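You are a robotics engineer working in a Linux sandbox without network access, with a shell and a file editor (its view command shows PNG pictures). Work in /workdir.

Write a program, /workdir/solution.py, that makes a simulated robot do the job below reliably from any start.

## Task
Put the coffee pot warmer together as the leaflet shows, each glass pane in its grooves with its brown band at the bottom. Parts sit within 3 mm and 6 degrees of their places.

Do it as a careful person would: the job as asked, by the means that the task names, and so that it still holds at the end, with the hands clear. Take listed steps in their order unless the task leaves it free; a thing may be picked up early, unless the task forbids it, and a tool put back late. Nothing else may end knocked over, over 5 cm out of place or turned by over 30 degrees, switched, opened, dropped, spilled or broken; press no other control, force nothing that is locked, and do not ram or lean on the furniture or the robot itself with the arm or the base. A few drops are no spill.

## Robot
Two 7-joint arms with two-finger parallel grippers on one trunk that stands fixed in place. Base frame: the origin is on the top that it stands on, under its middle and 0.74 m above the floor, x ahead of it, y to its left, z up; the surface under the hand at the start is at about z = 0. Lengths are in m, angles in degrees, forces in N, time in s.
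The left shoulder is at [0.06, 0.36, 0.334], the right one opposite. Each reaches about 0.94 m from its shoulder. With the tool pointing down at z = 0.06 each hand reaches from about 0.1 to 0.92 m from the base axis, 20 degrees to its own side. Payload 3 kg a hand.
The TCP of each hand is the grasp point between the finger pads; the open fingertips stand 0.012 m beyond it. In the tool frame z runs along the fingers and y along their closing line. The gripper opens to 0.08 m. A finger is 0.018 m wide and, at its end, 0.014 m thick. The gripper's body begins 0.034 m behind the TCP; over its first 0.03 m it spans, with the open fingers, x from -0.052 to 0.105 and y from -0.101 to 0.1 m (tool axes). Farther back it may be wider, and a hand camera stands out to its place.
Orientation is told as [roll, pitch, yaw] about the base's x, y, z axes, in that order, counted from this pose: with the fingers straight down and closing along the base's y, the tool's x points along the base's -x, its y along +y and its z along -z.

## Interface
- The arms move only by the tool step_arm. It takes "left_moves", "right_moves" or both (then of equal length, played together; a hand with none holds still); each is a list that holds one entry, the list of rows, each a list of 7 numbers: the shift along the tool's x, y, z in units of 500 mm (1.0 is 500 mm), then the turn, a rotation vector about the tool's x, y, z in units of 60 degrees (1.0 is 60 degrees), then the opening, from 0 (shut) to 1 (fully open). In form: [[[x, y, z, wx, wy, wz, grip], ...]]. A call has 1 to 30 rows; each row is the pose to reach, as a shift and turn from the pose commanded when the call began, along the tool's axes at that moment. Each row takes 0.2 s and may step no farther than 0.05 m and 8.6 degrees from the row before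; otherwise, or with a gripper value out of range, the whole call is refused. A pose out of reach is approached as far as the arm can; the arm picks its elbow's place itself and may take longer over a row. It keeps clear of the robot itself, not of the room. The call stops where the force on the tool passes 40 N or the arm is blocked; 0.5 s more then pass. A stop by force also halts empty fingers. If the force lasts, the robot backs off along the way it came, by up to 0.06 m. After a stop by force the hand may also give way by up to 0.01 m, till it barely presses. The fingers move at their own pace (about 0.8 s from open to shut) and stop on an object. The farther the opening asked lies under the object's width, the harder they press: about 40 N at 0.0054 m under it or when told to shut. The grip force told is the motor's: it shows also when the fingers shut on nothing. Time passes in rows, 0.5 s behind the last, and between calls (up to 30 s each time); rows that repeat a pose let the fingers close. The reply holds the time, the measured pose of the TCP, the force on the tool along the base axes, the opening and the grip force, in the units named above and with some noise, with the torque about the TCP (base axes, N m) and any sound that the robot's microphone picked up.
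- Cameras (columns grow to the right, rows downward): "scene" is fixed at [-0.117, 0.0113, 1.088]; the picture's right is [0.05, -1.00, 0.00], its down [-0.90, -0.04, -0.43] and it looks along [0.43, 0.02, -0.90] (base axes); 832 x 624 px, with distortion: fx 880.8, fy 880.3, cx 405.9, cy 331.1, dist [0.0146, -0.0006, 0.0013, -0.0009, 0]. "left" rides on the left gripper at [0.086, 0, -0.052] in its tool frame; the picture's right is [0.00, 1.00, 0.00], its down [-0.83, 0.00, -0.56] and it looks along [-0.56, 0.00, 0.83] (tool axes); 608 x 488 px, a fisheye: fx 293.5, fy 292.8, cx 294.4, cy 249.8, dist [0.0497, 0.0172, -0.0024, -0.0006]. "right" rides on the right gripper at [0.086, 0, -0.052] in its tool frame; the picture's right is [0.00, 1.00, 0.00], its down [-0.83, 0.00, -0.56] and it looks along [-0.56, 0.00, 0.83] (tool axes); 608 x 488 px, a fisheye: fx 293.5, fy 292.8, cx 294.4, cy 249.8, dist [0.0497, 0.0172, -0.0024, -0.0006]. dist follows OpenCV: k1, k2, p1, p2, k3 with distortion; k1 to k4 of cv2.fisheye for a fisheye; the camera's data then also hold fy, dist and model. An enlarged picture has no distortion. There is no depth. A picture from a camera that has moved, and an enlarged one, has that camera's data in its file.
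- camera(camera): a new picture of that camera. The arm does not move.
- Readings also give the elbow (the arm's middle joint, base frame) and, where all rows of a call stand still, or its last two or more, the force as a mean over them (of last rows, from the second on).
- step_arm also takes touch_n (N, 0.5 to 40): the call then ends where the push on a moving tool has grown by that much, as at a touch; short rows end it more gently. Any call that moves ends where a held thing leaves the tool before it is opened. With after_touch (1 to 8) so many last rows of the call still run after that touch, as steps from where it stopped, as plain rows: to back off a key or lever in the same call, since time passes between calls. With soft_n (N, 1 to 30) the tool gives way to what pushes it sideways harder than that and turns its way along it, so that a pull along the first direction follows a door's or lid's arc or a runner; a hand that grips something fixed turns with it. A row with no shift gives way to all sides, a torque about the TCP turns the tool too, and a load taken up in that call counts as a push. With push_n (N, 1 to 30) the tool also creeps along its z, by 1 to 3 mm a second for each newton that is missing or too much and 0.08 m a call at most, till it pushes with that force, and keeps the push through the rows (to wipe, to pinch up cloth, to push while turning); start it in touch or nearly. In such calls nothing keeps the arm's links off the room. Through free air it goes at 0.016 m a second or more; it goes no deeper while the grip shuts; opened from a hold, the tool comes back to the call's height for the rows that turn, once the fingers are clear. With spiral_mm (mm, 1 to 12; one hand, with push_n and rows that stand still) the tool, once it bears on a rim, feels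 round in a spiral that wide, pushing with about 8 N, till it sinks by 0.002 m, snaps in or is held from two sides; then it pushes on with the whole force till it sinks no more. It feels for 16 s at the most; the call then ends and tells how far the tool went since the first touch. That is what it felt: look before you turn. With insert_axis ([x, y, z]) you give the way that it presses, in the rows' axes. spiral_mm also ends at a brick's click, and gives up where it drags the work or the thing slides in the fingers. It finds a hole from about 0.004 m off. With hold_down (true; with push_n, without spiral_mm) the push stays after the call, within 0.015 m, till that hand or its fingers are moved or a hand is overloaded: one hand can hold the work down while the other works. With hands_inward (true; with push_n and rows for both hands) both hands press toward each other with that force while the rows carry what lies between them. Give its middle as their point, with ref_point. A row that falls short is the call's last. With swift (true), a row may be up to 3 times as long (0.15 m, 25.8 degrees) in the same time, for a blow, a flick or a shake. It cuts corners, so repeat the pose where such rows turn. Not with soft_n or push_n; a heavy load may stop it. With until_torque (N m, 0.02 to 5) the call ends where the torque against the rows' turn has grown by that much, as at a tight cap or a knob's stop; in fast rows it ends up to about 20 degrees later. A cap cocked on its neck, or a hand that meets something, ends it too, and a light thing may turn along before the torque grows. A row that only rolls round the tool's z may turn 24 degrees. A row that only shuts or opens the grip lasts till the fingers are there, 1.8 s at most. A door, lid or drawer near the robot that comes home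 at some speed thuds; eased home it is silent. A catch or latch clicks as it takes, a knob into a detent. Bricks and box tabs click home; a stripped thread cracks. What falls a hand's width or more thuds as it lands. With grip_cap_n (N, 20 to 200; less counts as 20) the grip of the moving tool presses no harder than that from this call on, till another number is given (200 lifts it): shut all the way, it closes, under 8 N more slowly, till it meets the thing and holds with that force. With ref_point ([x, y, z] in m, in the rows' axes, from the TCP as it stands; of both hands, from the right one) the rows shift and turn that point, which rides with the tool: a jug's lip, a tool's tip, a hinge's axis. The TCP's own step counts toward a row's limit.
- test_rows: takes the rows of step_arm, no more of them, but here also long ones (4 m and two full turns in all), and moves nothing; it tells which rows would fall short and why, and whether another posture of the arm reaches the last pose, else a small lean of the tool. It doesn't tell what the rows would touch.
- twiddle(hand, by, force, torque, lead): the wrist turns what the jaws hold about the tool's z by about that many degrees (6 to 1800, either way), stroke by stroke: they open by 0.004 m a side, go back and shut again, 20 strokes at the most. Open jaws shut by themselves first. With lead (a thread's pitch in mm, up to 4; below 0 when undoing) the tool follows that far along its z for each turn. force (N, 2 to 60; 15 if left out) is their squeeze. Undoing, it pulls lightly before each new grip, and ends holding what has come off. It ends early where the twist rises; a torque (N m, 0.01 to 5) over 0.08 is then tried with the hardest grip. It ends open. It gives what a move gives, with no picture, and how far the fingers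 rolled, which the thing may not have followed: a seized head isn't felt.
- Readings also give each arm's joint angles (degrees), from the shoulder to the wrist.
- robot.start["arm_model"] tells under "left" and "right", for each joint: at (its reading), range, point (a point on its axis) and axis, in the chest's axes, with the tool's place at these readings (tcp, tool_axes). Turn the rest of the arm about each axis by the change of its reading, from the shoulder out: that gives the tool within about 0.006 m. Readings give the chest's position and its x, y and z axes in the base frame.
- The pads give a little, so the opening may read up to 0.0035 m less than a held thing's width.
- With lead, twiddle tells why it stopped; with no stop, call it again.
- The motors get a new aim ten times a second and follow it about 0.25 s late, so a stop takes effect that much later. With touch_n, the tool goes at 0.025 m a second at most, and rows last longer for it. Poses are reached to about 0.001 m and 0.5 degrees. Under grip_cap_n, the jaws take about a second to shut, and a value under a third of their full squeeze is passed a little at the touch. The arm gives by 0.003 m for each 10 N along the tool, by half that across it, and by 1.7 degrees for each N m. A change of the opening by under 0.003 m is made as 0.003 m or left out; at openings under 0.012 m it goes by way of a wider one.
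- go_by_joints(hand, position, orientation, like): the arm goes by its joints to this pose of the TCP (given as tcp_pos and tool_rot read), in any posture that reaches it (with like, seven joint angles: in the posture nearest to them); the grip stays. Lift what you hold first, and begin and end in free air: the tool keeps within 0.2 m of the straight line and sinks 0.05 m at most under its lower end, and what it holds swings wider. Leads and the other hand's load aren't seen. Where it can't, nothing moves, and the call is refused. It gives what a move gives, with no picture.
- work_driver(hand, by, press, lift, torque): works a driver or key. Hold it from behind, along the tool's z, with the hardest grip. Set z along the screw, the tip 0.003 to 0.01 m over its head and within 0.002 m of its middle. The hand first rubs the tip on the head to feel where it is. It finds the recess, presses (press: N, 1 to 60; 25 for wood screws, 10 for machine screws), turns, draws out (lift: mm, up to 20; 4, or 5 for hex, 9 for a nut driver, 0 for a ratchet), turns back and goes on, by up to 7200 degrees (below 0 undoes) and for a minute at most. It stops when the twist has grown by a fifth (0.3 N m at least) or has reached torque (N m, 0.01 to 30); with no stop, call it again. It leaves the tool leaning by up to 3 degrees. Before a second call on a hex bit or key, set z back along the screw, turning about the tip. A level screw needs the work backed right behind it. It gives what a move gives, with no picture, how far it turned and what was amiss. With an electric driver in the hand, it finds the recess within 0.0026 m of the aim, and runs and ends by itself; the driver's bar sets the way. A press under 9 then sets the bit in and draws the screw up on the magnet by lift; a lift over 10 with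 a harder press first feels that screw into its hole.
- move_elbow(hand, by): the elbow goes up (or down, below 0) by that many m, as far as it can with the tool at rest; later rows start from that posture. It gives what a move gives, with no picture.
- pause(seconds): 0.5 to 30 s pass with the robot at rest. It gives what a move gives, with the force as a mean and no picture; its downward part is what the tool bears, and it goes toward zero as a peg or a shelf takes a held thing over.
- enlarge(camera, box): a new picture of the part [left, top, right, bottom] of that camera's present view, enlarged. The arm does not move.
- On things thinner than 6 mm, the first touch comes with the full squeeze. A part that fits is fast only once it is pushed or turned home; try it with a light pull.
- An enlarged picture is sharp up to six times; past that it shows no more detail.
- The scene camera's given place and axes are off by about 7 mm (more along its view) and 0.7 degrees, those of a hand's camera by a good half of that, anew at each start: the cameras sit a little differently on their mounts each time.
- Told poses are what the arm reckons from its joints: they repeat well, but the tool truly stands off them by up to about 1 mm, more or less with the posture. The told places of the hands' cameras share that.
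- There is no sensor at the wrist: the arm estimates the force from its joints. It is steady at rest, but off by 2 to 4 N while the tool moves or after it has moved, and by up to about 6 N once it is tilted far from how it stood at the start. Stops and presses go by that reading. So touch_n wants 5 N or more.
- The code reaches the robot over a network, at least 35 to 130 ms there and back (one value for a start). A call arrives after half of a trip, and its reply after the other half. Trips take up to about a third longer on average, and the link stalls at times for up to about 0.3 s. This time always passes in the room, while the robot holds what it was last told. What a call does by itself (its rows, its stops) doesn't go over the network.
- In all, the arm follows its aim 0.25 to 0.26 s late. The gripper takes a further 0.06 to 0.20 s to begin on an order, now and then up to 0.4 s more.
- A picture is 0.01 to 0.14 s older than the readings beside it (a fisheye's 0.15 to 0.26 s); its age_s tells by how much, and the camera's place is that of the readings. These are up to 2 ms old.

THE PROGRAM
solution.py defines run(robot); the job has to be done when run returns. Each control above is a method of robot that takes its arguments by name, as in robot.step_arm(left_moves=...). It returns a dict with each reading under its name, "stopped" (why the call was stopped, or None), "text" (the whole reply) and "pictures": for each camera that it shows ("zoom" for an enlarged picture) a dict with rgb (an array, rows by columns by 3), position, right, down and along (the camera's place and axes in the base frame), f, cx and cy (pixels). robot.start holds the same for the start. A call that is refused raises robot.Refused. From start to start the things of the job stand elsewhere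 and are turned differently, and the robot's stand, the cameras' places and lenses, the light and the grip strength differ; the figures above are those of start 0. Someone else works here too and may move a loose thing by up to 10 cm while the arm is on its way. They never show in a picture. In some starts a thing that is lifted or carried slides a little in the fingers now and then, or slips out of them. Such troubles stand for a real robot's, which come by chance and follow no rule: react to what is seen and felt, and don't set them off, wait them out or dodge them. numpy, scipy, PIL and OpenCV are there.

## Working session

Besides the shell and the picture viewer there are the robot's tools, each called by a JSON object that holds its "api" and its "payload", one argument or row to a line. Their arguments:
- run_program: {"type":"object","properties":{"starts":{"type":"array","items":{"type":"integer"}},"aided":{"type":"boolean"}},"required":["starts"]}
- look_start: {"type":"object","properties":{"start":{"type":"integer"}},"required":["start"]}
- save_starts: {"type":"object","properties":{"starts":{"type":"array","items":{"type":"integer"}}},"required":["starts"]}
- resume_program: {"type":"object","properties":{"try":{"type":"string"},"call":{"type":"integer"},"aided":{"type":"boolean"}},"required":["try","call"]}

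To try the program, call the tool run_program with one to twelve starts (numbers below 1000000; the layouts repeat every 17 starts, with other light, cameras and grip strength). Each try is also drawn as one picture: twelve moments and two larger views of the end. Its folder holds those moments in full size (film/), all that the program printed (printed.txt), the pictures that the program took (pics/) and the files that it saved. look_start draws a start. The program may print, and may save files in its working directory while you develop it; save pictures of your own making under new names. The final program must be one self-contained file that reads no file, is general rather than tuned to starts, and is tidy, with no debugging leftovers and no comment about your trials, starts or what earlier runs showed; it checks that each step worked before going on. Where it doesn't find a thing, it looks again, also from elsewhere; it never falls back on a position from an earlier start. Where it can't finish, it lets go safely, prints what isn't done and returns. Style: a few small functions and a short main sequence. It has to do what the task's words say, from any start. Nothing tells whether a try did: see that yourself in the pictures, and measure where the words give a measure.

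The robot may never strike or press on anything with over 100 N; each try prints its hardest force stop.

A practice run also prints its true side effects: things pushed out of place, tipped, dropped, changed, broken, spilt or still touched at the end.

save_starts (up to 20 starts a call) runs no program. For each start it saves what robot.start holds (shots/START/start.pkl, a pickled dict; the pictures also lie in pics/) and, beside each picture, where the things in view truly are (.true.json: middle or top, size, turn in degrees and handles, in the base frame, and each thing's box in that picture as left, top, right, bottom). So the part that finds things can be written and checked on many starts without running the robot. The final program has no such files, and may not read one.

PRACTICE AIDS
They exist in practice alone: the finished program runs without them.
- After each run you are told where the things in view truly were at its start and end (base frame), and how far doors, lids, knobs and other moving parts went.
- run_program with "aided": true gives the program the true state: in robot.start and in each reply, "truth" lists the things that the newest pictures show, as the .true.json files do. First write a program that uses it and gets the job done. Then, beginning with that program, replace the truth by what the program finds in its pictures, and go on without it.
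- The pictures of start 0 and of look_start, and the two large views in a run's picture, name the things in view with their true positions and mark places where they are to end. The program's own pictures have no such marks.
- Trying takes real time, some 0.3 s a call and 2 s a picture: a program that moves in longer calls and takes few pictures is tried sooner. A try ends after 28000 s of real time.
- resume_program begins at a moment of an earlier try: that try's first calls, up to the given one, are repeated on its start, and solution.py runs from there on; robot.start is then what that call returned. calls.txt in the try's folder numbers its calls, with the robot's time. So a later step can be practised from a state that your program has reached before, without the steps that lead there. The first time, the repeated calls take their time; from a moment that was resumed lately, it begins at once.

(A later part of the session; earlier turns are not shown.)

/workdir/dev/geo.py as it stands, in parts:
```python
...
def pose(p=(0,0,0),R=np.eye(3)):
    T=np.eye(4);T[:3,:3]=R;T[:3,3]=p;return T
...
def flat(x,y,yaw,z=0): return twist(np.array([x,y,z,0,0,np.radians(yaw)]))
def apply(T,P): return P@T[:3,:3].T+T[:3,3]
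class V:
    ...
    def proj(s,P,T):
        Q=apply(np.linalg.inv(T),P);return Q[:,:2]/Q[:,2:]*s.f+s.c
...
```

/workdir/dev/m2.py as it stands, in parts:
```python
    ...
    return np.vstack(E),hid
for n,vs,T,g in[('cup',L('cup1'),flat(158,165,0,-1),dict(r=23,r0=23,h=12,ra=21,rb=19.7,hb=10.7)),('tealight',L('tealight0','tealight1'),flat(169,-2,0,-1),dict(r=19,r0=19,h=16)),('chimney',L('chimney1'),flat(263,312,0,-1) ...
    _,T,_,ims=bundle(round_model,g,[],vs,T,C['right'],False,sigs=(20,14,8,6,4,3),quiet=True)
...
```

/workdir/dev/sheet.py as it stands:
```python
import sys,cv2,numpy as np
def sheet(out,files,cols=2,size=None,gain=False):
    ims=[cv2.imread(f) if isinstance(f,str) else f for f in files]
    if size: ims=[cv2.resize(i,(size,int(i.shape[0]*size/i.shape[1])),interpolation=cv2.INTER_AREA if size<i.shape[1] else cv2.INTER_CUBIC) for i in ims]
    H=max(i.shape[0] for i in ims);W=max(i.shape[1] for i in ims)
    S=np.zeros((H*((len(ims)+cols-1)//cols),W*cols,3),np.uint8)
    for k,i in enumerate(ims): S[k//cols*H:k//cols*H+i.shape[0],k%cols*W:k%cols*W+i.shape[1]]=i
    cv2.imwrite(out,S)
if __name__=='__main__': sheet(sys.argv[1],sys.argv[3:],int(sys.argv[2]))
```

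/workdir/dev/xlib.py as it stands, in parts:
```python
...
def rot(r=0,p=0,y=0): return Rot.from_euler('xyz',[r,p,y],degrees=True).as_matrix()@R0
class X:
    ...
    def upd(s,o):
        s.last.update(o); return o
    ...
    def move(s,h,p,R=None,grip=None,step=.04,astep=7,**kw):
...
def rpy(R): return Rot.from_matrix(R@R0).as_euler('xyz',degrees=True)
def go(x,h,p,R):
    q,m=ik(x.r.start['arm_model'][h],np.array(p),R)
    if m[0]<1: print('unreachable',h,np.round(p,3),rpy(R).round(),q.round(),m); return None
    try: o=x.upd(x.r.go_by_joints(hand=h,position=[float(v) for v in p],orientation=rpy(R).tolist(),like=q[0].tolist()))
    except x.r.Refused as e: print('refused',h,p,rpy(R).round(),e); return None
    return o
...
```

View /workdir/tmp/a.png

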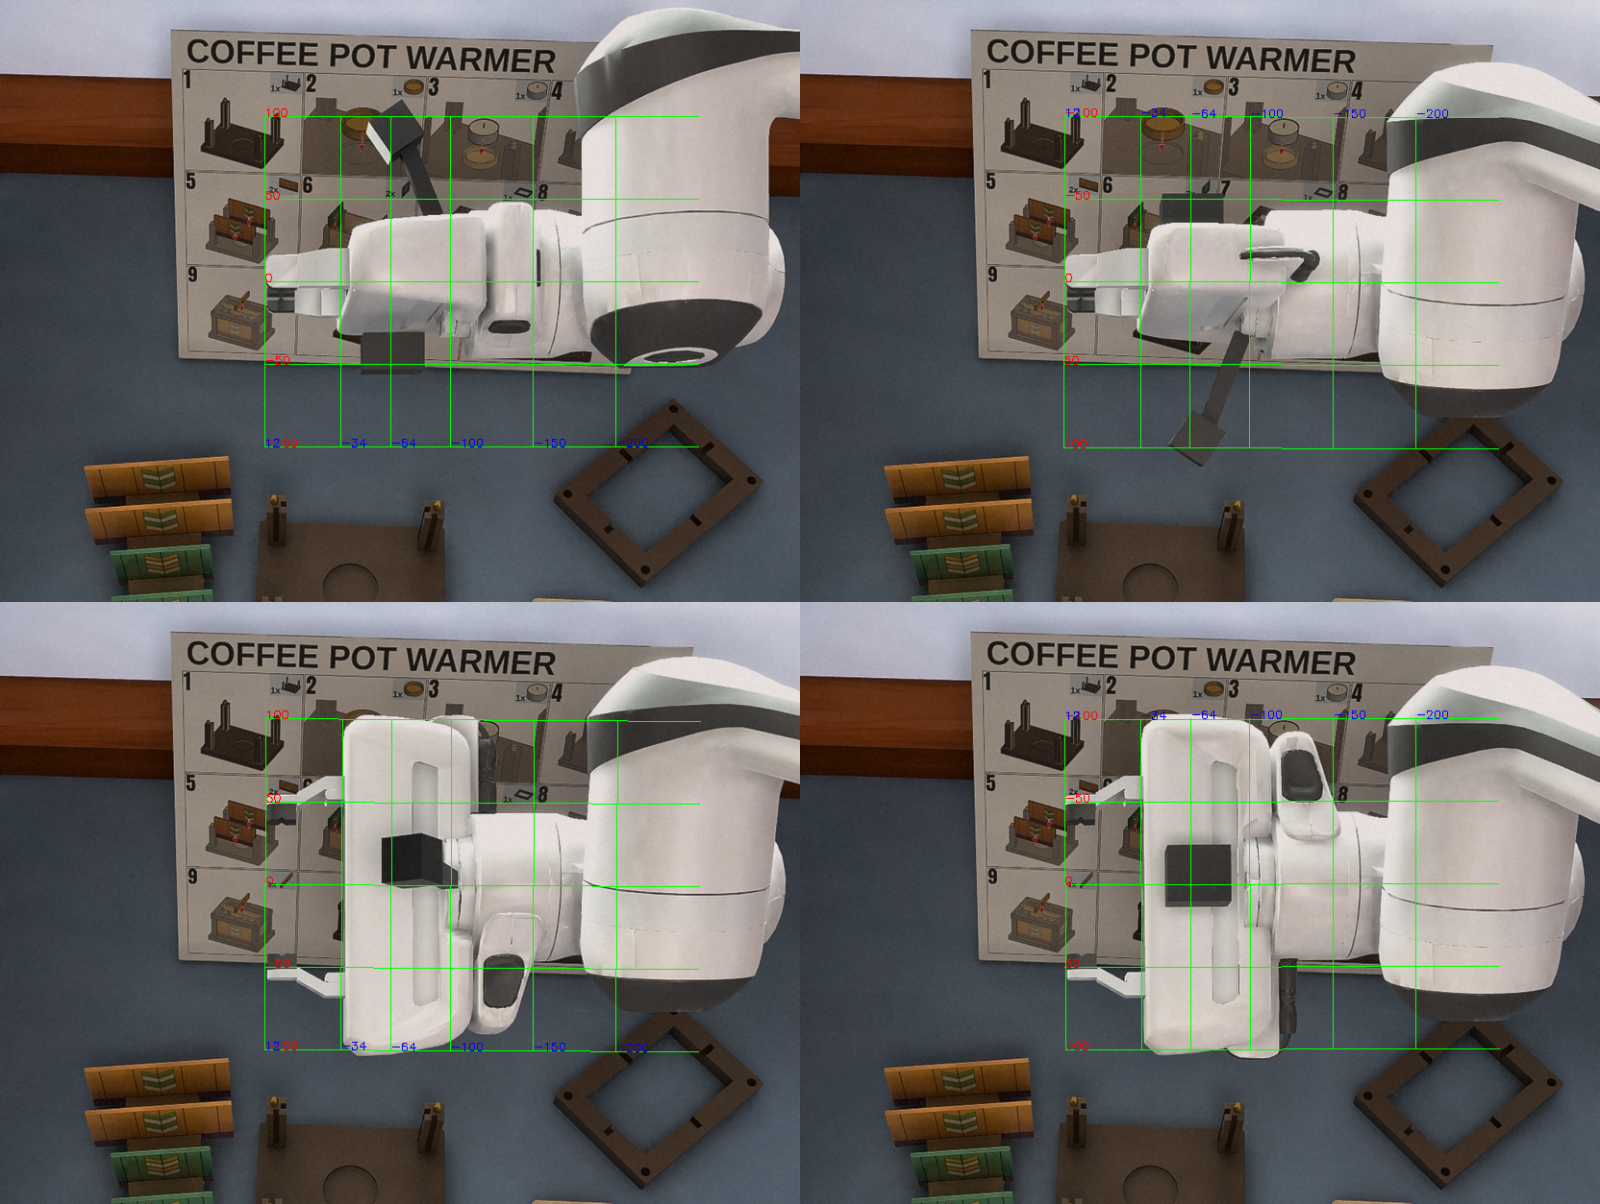

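```bash
cd /workdir
cat > tmp/col.py <<'EOF'
import sys;sys.path.insert(0,'dev')
from geo import *
import collections
import matplotlib; matplotlib.use('Agg'); import matplotlib.pyplot as plt
spots={'cup':[(10,0,2),(-10,0,2),(0,10,2),(0,-10,2),(22,0,12),(-22,0,12)],'tealight':[(10,0,16),(-10,0,16),(0,10,16)],'green':[(0,0,68),(25,0,68),(-25,0,68)],'orange':[(0,0,68),(45,0,68),(-45,0,68)],'frame':[(30,45,16),(-30,45,16),(65,20,16),(-65,-20,16)],'long brass':[(30,0,18),(-30,0,18)],'short brass':[(30,0,18),(-30,0,18)],'warmer base':[(35,0,14),(-35,0,14),(0,35,14),(0,-35,14)],'bar stand':[(0,0,14),(20,0,14)],'chimney':[(0,0,0)]}
D=collections.defaultdict(list)
for s in range(17):
    dr=f'runs/00{4 if s<9 else 5}_start{17+s}'
    t=pickle.load(open(dr+'/truth0.pkl','rb'))
    for k in range(4):
        v=V(f'{dr}/survey{k}.pkl');C=pose(v.T[:3,3]*1000,v.T[:3,:3]);im=v.img+4
        tab=np.median(im[100:450].reshape(-1,3),0);D['table'].append(tab)
        for o in t:
            for n,sp in spots.items():
                if n in o['name']:
                    c=np.array(o['centre'])*1000;T=flat(c[0],c[1],o['yaw'],o['foot_top_z'][0]*1000);uv=v.proj(apply(T,np.array(sp,float)),C)
                    for u,w in uv.round().astype(int):
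                        if 40<u<568 and 20<w<430:
                            p=im[w-6:w+7,u-6:u+7].reshape(-1,3)
                            if n in('green',): q=p[np.argsort(p[:,1]/p[:,[0,2]].max(1))[-15]]
                            elif n in('orange','long brass','short brass'): q=p[np.argsort(p[:,0]/p[:,2])[-15]]
                            else: q=np.median(p,0)
                            D[n].append(np.r_[q,tab])
tab=np.array(D.pop('table'));print(tab[::4].round());
fig,ax=plt.subplots(2,2,figsize=(16,13))
for n,a in D.items():
    a=np.log(np.array(a));q=a[:,:3];r=q-a[:,3:]
    for j,z in enumerate((q,r)):
        ax[j,0].scatter(z[:,0]-z[:,2],z[:,1]-z[:,0],s=9,label=n);ax[j,1].scatter(z[:,0]-z[:,2],z.mean(1),s=9)
z=np.log(tab);ax[0,0].scatter(z[:,0]-z[:,2],z[:,1]-z[:,0],c='k',marker='x');ax[0,1].scatter(z[:,0]-z[:,2],z.mean(1),c='k',marker='x')
ax[0,0].legend();[a.grid() for a in ax.flat];plt.tight_layout();plt.savefig('tmp/a.png',dpi=90)
EOF
python tmp/col.py
```

```text
Traceback (most recent call last):
  File "/workdir/tmp/col.py", line 4, in <module>
    import matplotlib; matplotlib.use('Agg'); import matplotlib.pyplot as plt
    ^^^^^^^^^^^^^^^^^
ModuleNotFoundError: No module named 'matplotlib'
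```

```bash
cd /workdir && python - <<'EOF'
s=open('tmp/col.py').read()
s=s.replace("import matplotlib; matplotlib.use('Agg'); import matplotlib.pyplot as plt\n","")
s=s[:s.index("tab=np.array(D.pop")]
s+='''
np.set_printoptions(suppress=True,linewidth=200)
tab=np.array(D.pop('table'));z=np.log(tab)
pc=lambda a:np.percentile(a,[0,5,50,95,100]).round(2)
print('table R/B',pc(z[:,0]-z[:,2]),'G/R',pc(z[:,1]-z[:,0]),'lum',pc(np.exp(z.mean(1))))
for n,a in D.items():
    a=np.log(np.array(a));q=a[:,:3];r=q-a[:,3:]
    print(n,len(a))
    for z in(q,r): print('   R/B',pc(z[:,0]-z[:,2]),'G/R',pc(z[:,1]-z[:,0]),'G/B',pc(z[:,1]-z[:,2]),'lum',pc(z.mean(1)))
'''
open('tmp/col.py','w').write(s)
EOF
python tmp/col.py; python -c "
import sys; sys.path.insert(0,'dev')
from sheet import sheet
sheet('tmp/a.png',['runs/00%d_start%d/survey%d.png'%(4 if s<9 else 5,17+s,1+s%2) for s in range(1,17)],4,480)"
```

```text
table R/B [-0.47 -0.39 -0.26 -0.12 -0.08] G/R [0.05 0.08 0.17 0.23 0.27] lum [ 58.55  72.71 104.79 128.45 145.38]
cup 133
   R/B [-0.31 -0.14  0.91  1.16  1.37] G/R [-0.33 -0.28 -0.17  0.14  0.18] G/B [-0.13 -0.05  0.74  0.88  1.04] lum [3.9  4.09 4.77 5.44 5.54]
   R/B [-0.1   0.07  1.18  1.4   1.49] G/R [-0.45 -0.42 -0.32 -0.03  0.06] G/B [-0.04  0.06  0.85  0.97  1.06] lum [-0.72 -0.49  0.18  0.85  1.02]
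chimney 28
   R/B [-0.35 -0.33 -0.21 -0.04  0.04] G/R [0.02 0.04 0.14 0.2  0.21] G/B [-0.15 -0.15 -0.08  0.01  0.06] lum [3.85 4.07 4.54 4.85 4.94]
   R/B [-0.2  -0.15  0.01  0.21  0.22] G/R [-0.12 -0.11 -0.01  0.09  0.1 ] G/B [-0.1  -0.06 -0.    0.11  0.11] lum [-0.55 -0.28 -0.04  0.17  0.67]
tealight 47
   R/B [-0.08 -0.    0.07  0.17  0.18] G/R [-0.08 -0.06 -0.01  0.03  0.08] G/B [0.   0.02 0.06 0.12 0.14] lum [4.88 5.04 5.38 5.47 5.51]
   R/B [0.16 0.18 0.33 0.37 0.41] G/R [-0.22 -0.21 -0.17 -0.08 -0.07] G/B [0.09 0.1  0.16 0.19 0.19] lum [0.38 0.57 0.74 0.96 0.99]
green 138
   R/B [-0.19 -0.15 -0.06  0.06  0.29] G/R [0.03 0.2  0.39 0.47 0.5 ] G/B [0.05 0.24 0.33 0.4  0.43] lum [3.8  4.22 4.53 4.71 4.93]
   R/B [-0.04  0.08  0.17  0.26  0.48] G/R [-0.07  0.08  0.25  0.33  0.39] G/B [0.14 0.34 0.42 0.47 0.49] lum [-0.84 -0.36 -0.11  0.11  0.18]
orange 59
   R/B [0.1  0.65 1.2  1.42 1.46] G/R [-0.48 -0.45 -0.37 -0.27 -0.05] G/B [0.05 0.39 0.79 0.98 1.11] lum [3.42 3.8  4.59 4.88 4.98]
   R/B [0.28 0.84 1.4  1.7  1.76] G/R [-0.66 -0.59 -0.51 -0.37 -0.15] G/B [0.14 0.48 0.9  1.08 1.22] lum [-1.25 -0.85 -0.09  0.19  0.29]
short brass 49
   R/B [-0.36  0.25  0.84  0.96  0.97] G/R [-0.24 -0.22 -0.17 -0.04  0.22] G/B [-0.14  0.19  0.66  0.75  0.78] lum [4.21 4.37 4.83 5.24 5.29]
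   R/B [0.03 0.44 1.1  1.29 1.38] G/R [-0.46 -0.42 -0.35 -0.17 -0.01] G/B [0.02 0.26 0.78 0.88 0.92] lum [-0.52 -0.23  0.11  0.5   0.59]
warmer base 110
   R/B [0.2  0.25 0.33 0.46 0.5 ] G/R [-0.23 -0.2  -0.14 -0.1  -0.08] G/B [0.11 0.14 0.19 0.28 0.3 ] lum [4.06 4.12 4.29 4.54 4.7 ]
   R/B [0.42 0.47 0.59 0.71 0.77] G/R [-0.38 -0.36 -0.3  -0.24 -0.19] G/B [0.19 0.23 0.29 0.35 0.38] lum [-0.61 -0.55 -0.36 -0.2  -0.11]
frame 53
   R/B [0.11 0.21 0.37 0.55 0.59] G/R [-0.24 -0.23 -0.16 -0.09 -0.05] G/B [0.06 0.12 0.22 0.32 0.35] lum [3.77 3.88 4.11 4.47 4.51]
   R/B [0.48 0.55 0.68 0.8  0.85] G/R [-0.42 -0.41 -0.35 -0.29 -0.27] G/B [0.22 0.26 0.33 0.4  0.43] lum [-0.71 -0.65 -0.52 -0.33 -0.24]
long brass 49
   R/B [0.05 0.19 0.8  1.1  1.44] G/R [-0.34 -0.26 -0.16 -0.02  0.03] G/B [0.08 0.15 0.65 0.85 1.1 ] lum [3.93 4.1  4.76 5.22 5.31]
   R/B [0.29 0.41 1.1  1.37 1.76] G/R [-0.54 -0.45 -0.33 -0.17 -0.11] G/B [0.15 0.24 0.78 0.96 1.22] lum [-0.68 -0.57  0.07  0.61  0.71]
bar stand 26
   R/B [0.34 0.35 0.47 0.53 0.53] G/R [-0.18 -0.17 -0.13 -0.1  -0.09] G/B [0.25 0.25 0.33 0.35 0.36] lum [4.59 4.67 4.94 5.19 5.2 ]
   R/B [0.67 0.69 0.82 0.92 0.94] G/R [-0.41 -0.4  -0.35 -0.26 -0.25] G/B [0.39 0.4  0.47 0.52 0.53] lum [0.07 0.07 0.23 0.39 0.4 ]
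```

View /workdir/tmp/a.png

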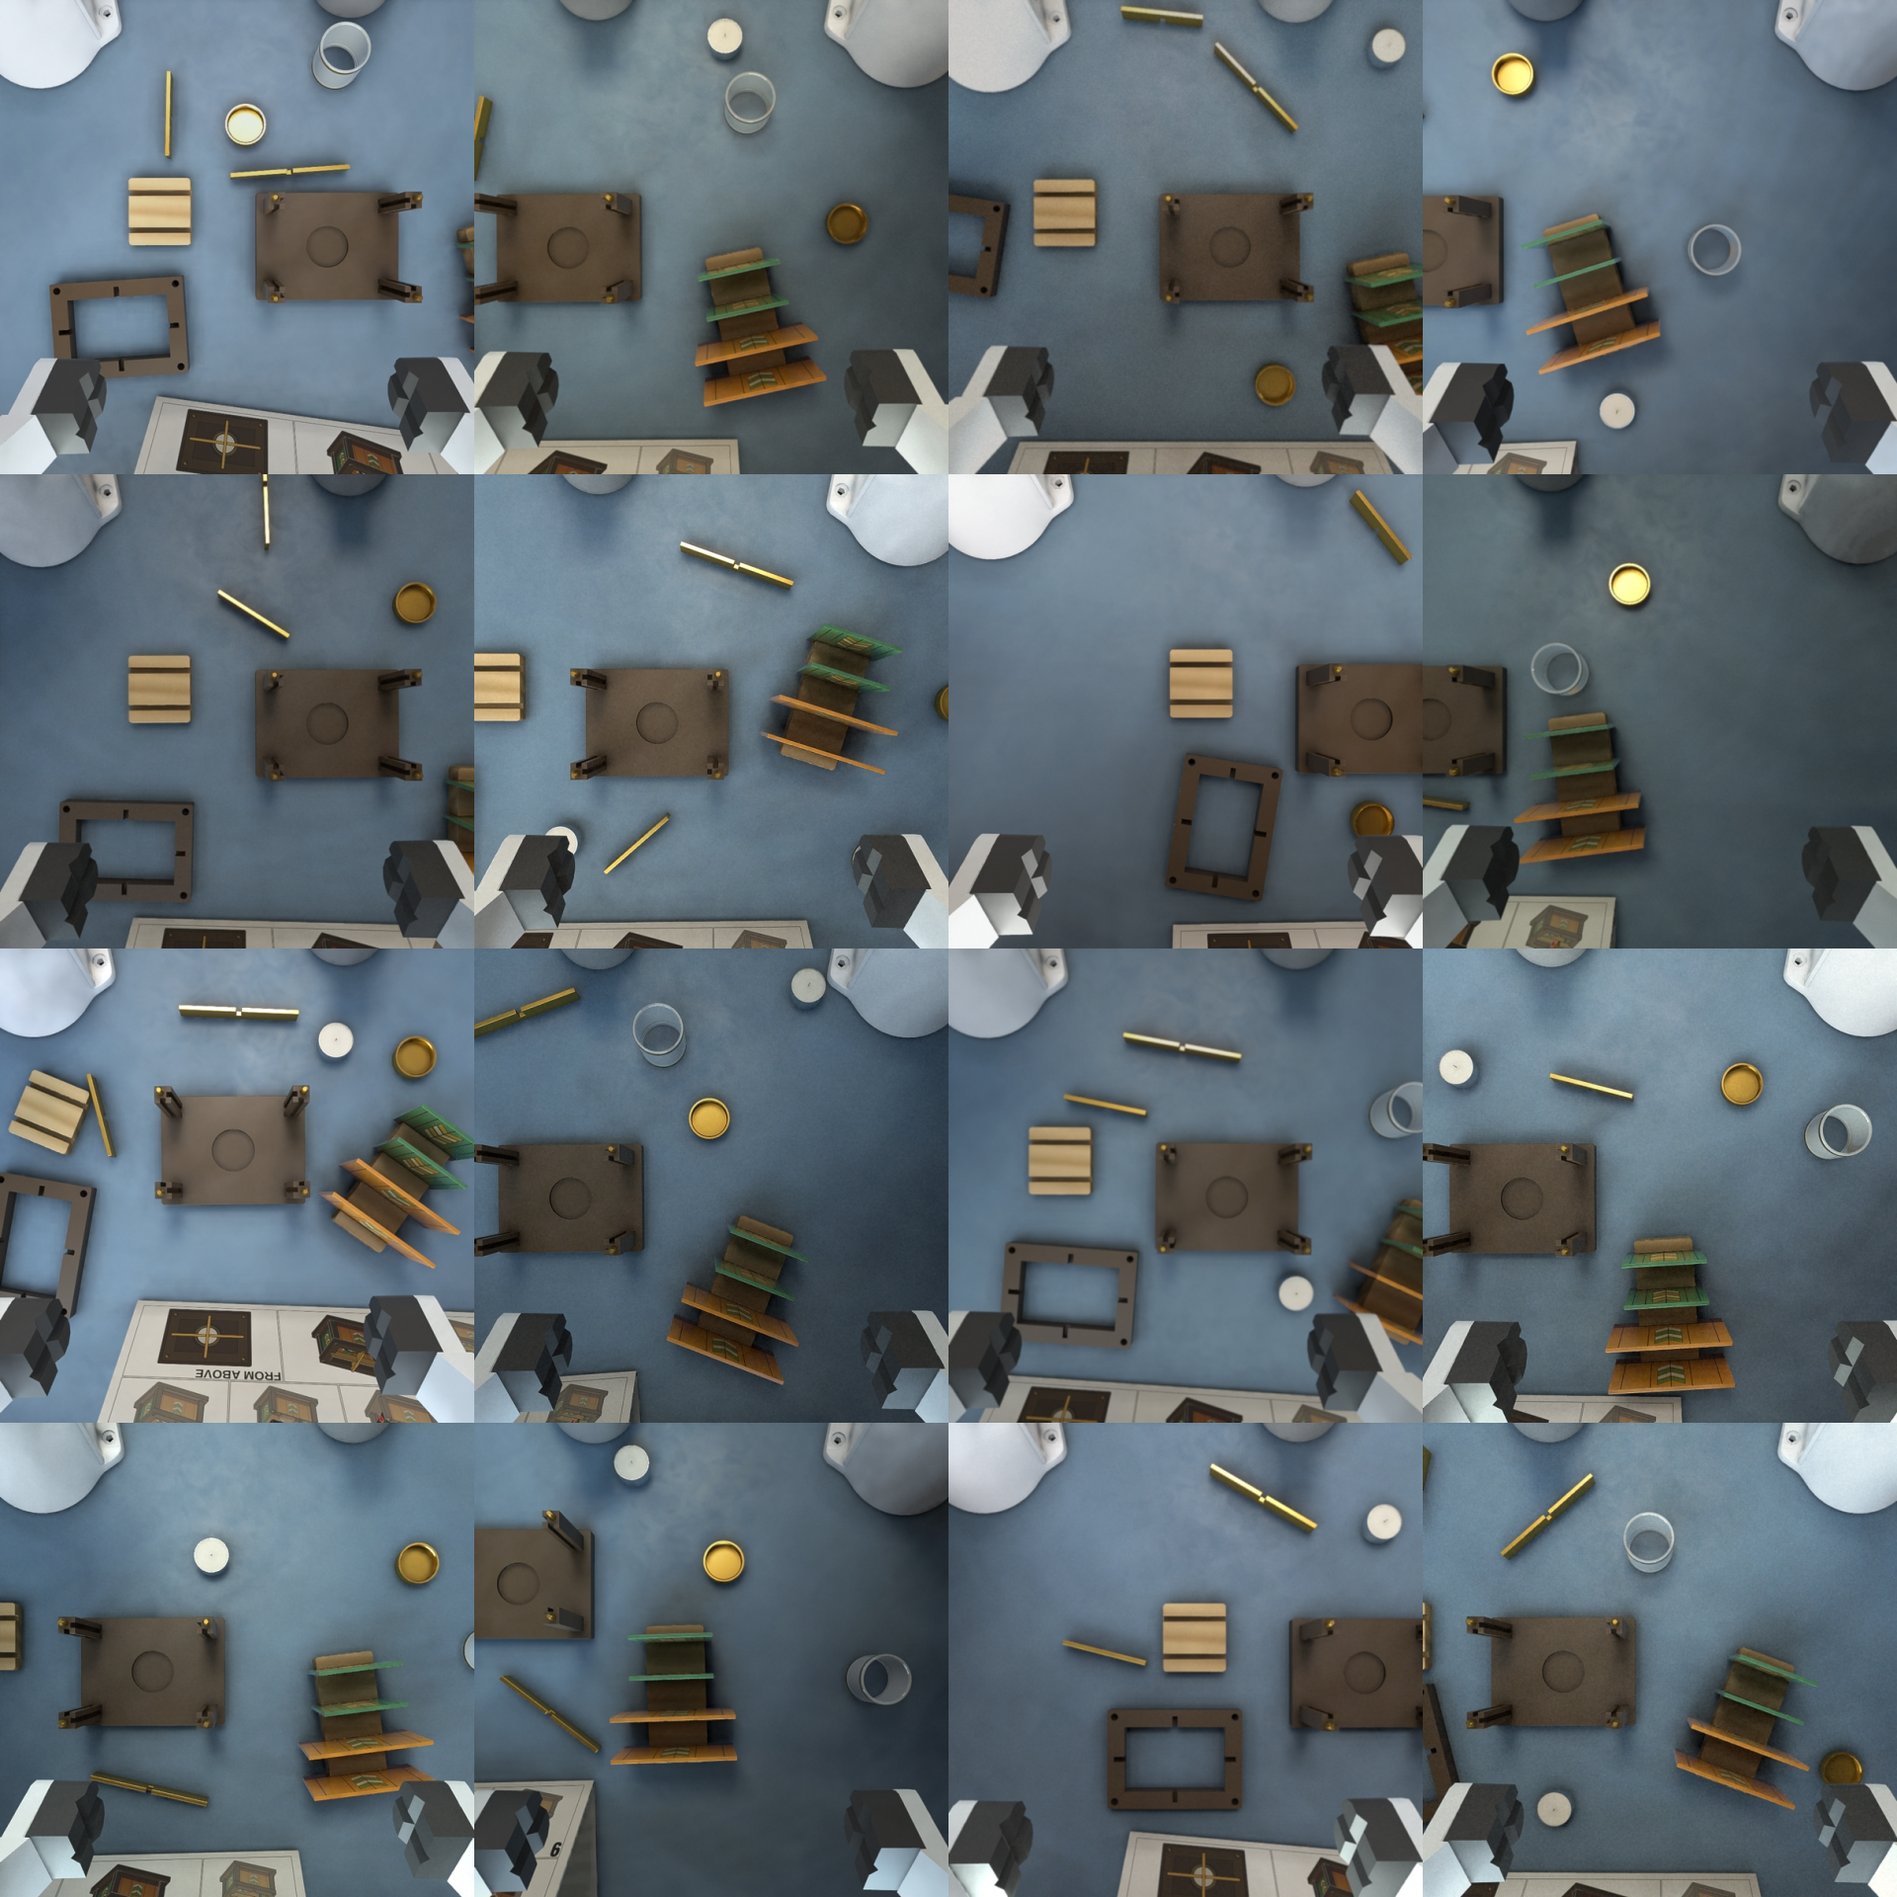

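```bash
cd /workdir && cat > tmp/run_tail.py <<'EOF'
def run(robot):
    x=X(robot)
    for h in('left','right'): p,R=x.pose(h);x.move(h,[p[0],p[1],.37])
    park={'left':([.1,.72,.4],rot(0,0,84)),'right':([.1,-.72,.4],rot(0,0,-84))}
    for h in park: go(x,h,*park[h])
    def test(h,p):
        p0,Ra=x.pose(h);out=[]
        for yaw in range(0,360,30):
            R=rot(0,0,yaw);d=Ra.T@(np.array([*p,.025])-p0);w=Rot.from_matrix(Ra.T@R).as_rotvec(degrees=True)
            t=robot.test_rows(**{h+'_moves':[[[*map(float,d/.5),*map(float,w/60),1.]]]})['text']
            out.append(t)
        return out
    for h,p in(('left',(.206,.37)),('right',(.206,.37)),('right',(.078,.24)),('right',(.161,-.504)),('left',(.261,.458)),('left',(.042,-.187))):
        go(x,h,[.35,.1 if h=='left' else -.1,.3],rot())
        o=test(h,p);print(h,p)
        for k in(0,3,6,9): print('  ',k*30,o[k][:330].replace('\n',' '))
        go(x,h,*park[h])
    for h,p in(('left',(.206,.37)),('right',(.206,.37)),('right',(.078,.24)),('right',(.161,-.504)),('left',(.261,.458))):
        print(h,p)
        for yaw in range(0,360,60):
            R=rot(0,0,yaw)
            try: x.upd(robot.go_by_joints(hand=h,position=[*p,.19],orientation=rpy(R).tolist()))
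            except robot.Refused as e: print('  ',yaw,'refused',str(e)[:60]);continue
            q0=np.round(x.last[h+'_joint angles']);x.move(h,[*p,.1],R,step=.02);pp,RR=x.pose(h)
            print('  ',yaw,q0.astype(int),np.round(x.last[h+'_joint angles']).astype(int),((pp-[*p,.1])*1000).round(),Rot.from_matrix(RR@R.T).magnitude().round(2),x.last['stopped'])
            x.move(h,[*p,.2],R,step=.02)
        go(x,h,*park[h])
EOF
cat dev/xlib.py tmp/run_tail.py > solution.py
```

```text
(no output)
```

{"api": "run_program", "payload": {
  "starts": [3],
  "aided": true
}}

```text
start 3: the program ran to its end; ended at 75 s after 123 calls; force stops 0; side effects: none; picture: runs/008_start3/film.png
truly, at the start (base frame, m): brass candle cup middle [0.475, -0.028, 0.006], turned -157.0 degrees; short glass chimney middle [0.275, 0.256, 0.023], turned 28.0 degrees; short green glass pane middle [0.344, 0.093, 0.04], turned -77.0 degrees; short green glass pane middle [0.383, 0.101, 0.04], turned -77.0 degrees; long orange glass pane middle [0.422, 0.11, 0.04], turned -77.0 degrees; long orange glass pane middle [0.461, 0.119, 0.04], turned -77.0 degrees; bronze crown frame middle [0.306, -0.42, 0.008], turned -99.0 degrees; long brass grate bar middle [0.132, -0.049, 0.009], turned 43.0 degrees; leaflet middle [0.64, -0.116, 0.133], turned -90.0 degrees; beech pane stand middle [0.403, 0.106, 0.01], turned -77.0 degrees; bronze warmer base middle [0.315, -0.08, 0.047], turned -90.0 degrees; beech bar stand middle [0.275, -0.27, 0.007], turned -90.0 degrees
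truly, at the end (base frame, m): brass candle cup middle [0.475, -0.028, 0.006], turned -157.0 degrees; short glass chimney middle [0.275, 0.256, 0.023], turned 28.0 degrees; short green glass pane middle [0.344, 0.093, 0.04], turned -77.0 degrees; short green glass pane middle [0.383, 0.101, 0.04], turned -77.0 degrees; long orange glass pane middle [0.422, 0.11, 0.04], turned -77.0 degrees; long orange glass pane middle [0.461, 0.119, 0.04], turned -77.0 degrees; bronze crown frame middle [0.306, -0.42, 0.008], turned -99.0 degrees
degrees; another posture of the arm reaches the last pose)
left (0.042, -0.187)
   0 left hand would fall short: row 1 (row 1: the arm would meet the robot's body; short by 0.059 m and 0.0 degrees; no clear posture reaches the last pose from here; it does with the tool turned by [-30.0, 0.0, 0.0] degrees about the base axes)
   90 left hand would fall short: row 1 (row 1: the arm would meet the robot's body; short by 0.148 m and 27.0 degrees; no clear posture reaches the last pose from here; it does with the tool turned by [-30.0, 0.0, 0.0] degrees about the base axes)
   180 left hand would fall short: row 1 (row 1: the arm would meet the robot's body; short by 0.05 m and 18.0 degrees; no clear posture reaches the last pose from here; it does with the tool turned by [-30.0, 0.0, 0.0] degrees about the base axes)
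   270 every row is in reach
left (0.206, 0.37)
   0 refused it found no way there; nothing moved
   60 refused it found no way there; nothing moved
   120 refused it found no way there; nothing moved
   180 refused it found no way there; nothing moved
   240 refused it found no way there; nothing moved
   300 refused it found no way there; nothing moved
right (0.206, 0.37)
   0 refused it found no way there; nothing moved
   60 refused it found no way there; nothing moved
   120 refused it found no way there; nothing moved
   180 refused it found no way there; nothing moved
   240 refused it found no way there; nothing moved
   300 refused it found no way there; nothing moved
right (0.078, 0.24)
   0 refused it found no way there; nothing moved
   60 refused it found no way there; nothing moved
   120 refused it found no way there; nothing moved
   180 refused it found no way there; nothing moved
   240 refused it found no way there; nothing moved
   300 refused it found no way there; nothing moved
right (0.161, -0.504)
   0 refused it found no way there; nothing moved
   60 refused it found no way there; nothing moved
   120 refused it found no way there; nothing moved
   180 refused it found no way there; nothing moved
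   240 refused it found no way there; nothing moved
   300 refused it found no way there; nothing moved
left (0.261, 0.458)
   0 refused it found no way there; nothing moved
   60 refused it found no way there; nothing moved
   120 refused it found no way there; nothing moved
   180 refused it found no way there; nothing moved
   240 refused it found no way there; nothing moved
   300 refused it found no way there; nothing moved
```

```bash
cd /workdir && head -32 runs/008_start3/printed.txt | sed 's/hand would fall short: row 1 (row 1://; s/degrees about the base axes//; s/no clear posture reaches the last pose from here/NOCLEAR/; s/it does with the tool turned by/TURN/' | cut -c1-220; python - <<'EOF'
import pickle,numpy as np
s=pickle.load(open('/workdir/shots/0/start.pkl','rb'));m=s['arm_model']['left']
for k in m: print(k,np.round(m[k],3).tolist())
EOF
```

```text
left (0.206, 0.37)
   0 left  joint 4 at its end (1 is at the shoulder); short by 0.213 m and 0.0 degrees; NOCLEAR)
   90 left  joint 2, 4 at its end (1 is at the shoulder); short by 0.211 m and 46.0 degrees; NOCLEAR)
   180 left  joint 2, 4 at its end (1 is at the shoulder); short by 0.21 m and 92.0 degrees; NOCLEAR; TURN [-11.0, 11.0, 0.0] )
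   270 left  joint 2, 4 at its end (1 is at the shoulder); short by 0.211 m and 46.0 degrees; NOCLEAR)
right (0.206, 0.37)
   0 right  the arm would meet the robot's body; short by 0.12 m and 0.0 degrees; NOCLEAR)
   90 right  the arm would meet the robot's body; short by 0.132 m and 21.0 degrees; NOCLEAR)
   180 right  the arm would meet the other arm; short by 0.104 m and 33.0 degrees; NOCLEAR; TURN [11.0, 11.0, 0.0] )
   270 right  the arm would meet the other arm; short by 0.158 m and 26.0 degrees; NOCLEAR)
right (0.078, 0.24)
   0 right  the arm would meet the robot's body; short by 0.104 m and 0.0 degrees; NOCLEAR)
   90 right  the arm would meet the robot's body; short by 0.048 m and 8.0 degrees; NOCLEAR)
   180 right  the arm would meet the robot's body; short by 0.257 m and 90.0 degrees; NOCLEAR)
   270 right  the arm would meet the robot's body; short by 0.123 m and 21.0 degrees; NOCLEAR)
right (0.161, -0.504)
   0 right  the arm would meet the robot's body; short by 0.343 m and 0.0 degrees; NOCLEAR; TURN [-11.0, 11.0, 0.0] )
   90 right  the arm would meet the robot's body; short by 0.343 m and 59.0 degrees; another posture of the arm reaches the last pose)
   180 right  joint 2, 4 at its end (1 is at the shoulder); short by 0.329 m and 112.0 degrees; NOCLEAR; TURN [15.0, 0.0, 0.0] )
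   270 right  joint 2, 4 at its end (1 is at the shoulder); short by 0.329 m and 56.0 degrees; NOCLEAR; TURN [0.0, 15.0, 0.0] )
left (0.261, 0.458)
   0 left  the arm would meet the robot's body; short by 0.253 m and 0.0 degrees; another posture of the arm reaches the last pose)
   90 left  the arm would meet the robot's body; short by 0.232 m and 45.0 degrees; another posture of the arm reaches the last pose)
   180 left  the arm would meet the robot's body; short by 0.232 m and 91.0 degrees; another posture of the arm reaches the last pose)
   270 left  the arm would meet the robot's body; short by 0.232 m and 45.0 degrees; another posture of the arm reaches the last pose)
left (0.042, -0.187)
   0 left  the arm would meet the robot's body; short by 0.059 m and 0.0 degrees; NOCLEAR; TURN [-30.0, 0.0, 0.0] )
   90 left  the arm would meet the robot's body; short by 0.148 m and 27.0 degrees; NOCLEAR; TURN [-30.0, 0.0, 0.0] )
   180 left  the arm would meet the robot's body; short by 0.05 m and 18.0 degrees; NOCLEAR; TURN [-30.0, 0.0, 0.0] )
   270 every row is in reach
left (0.206, 0.37)
   0 refused it found no way there; nothing moved
at [-5.89, -9.18, 0.08, 133.89, 0.0, 55.25, -5.86]
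range [[-164.0, 164.0], [-99.0, 99.0], [-164.0, 164.0], [6.0, 174.0], [-164.0, 164.0], [-33.0, 179.0], [-209.0, 119.0]]
point [[0.06, 0.36, 0.0], [0.06, 0.36, 0.0], [0.01, 0.355, 0.312], [0.091, 0.363, 0.325], [0.452, 0.4, 0.174], [0.452, 0.4, 0.174], [0.539, 0.409, 0.067]]
axis [[0.0, 0.0, -1.0], [-0.103, 0.995, 0.0], [0.159, 0.016, -0.987], [-0.101, 0.995, 0.0], [-0.818, -0.083, 0.57], [-0.101, 0.995, 0.0], [-0.001, -0.0, 1.0]]Traceback (most recent call last):
  File "<stdin>", line 3, in <module>
    return _wrapfunc(a, 'round', decimals=decimals, out=out)
    return _wrapit(obj, method, *args, **kwds)
    result = getattr(arr, method)(*args, **kwds)
numpy._core._exceptions._UFuncOutputCastingError: Cannot cast ufunc 'multiply' output from dtype('float64') to dtype('bool') with casting rule 'same_kind'
```

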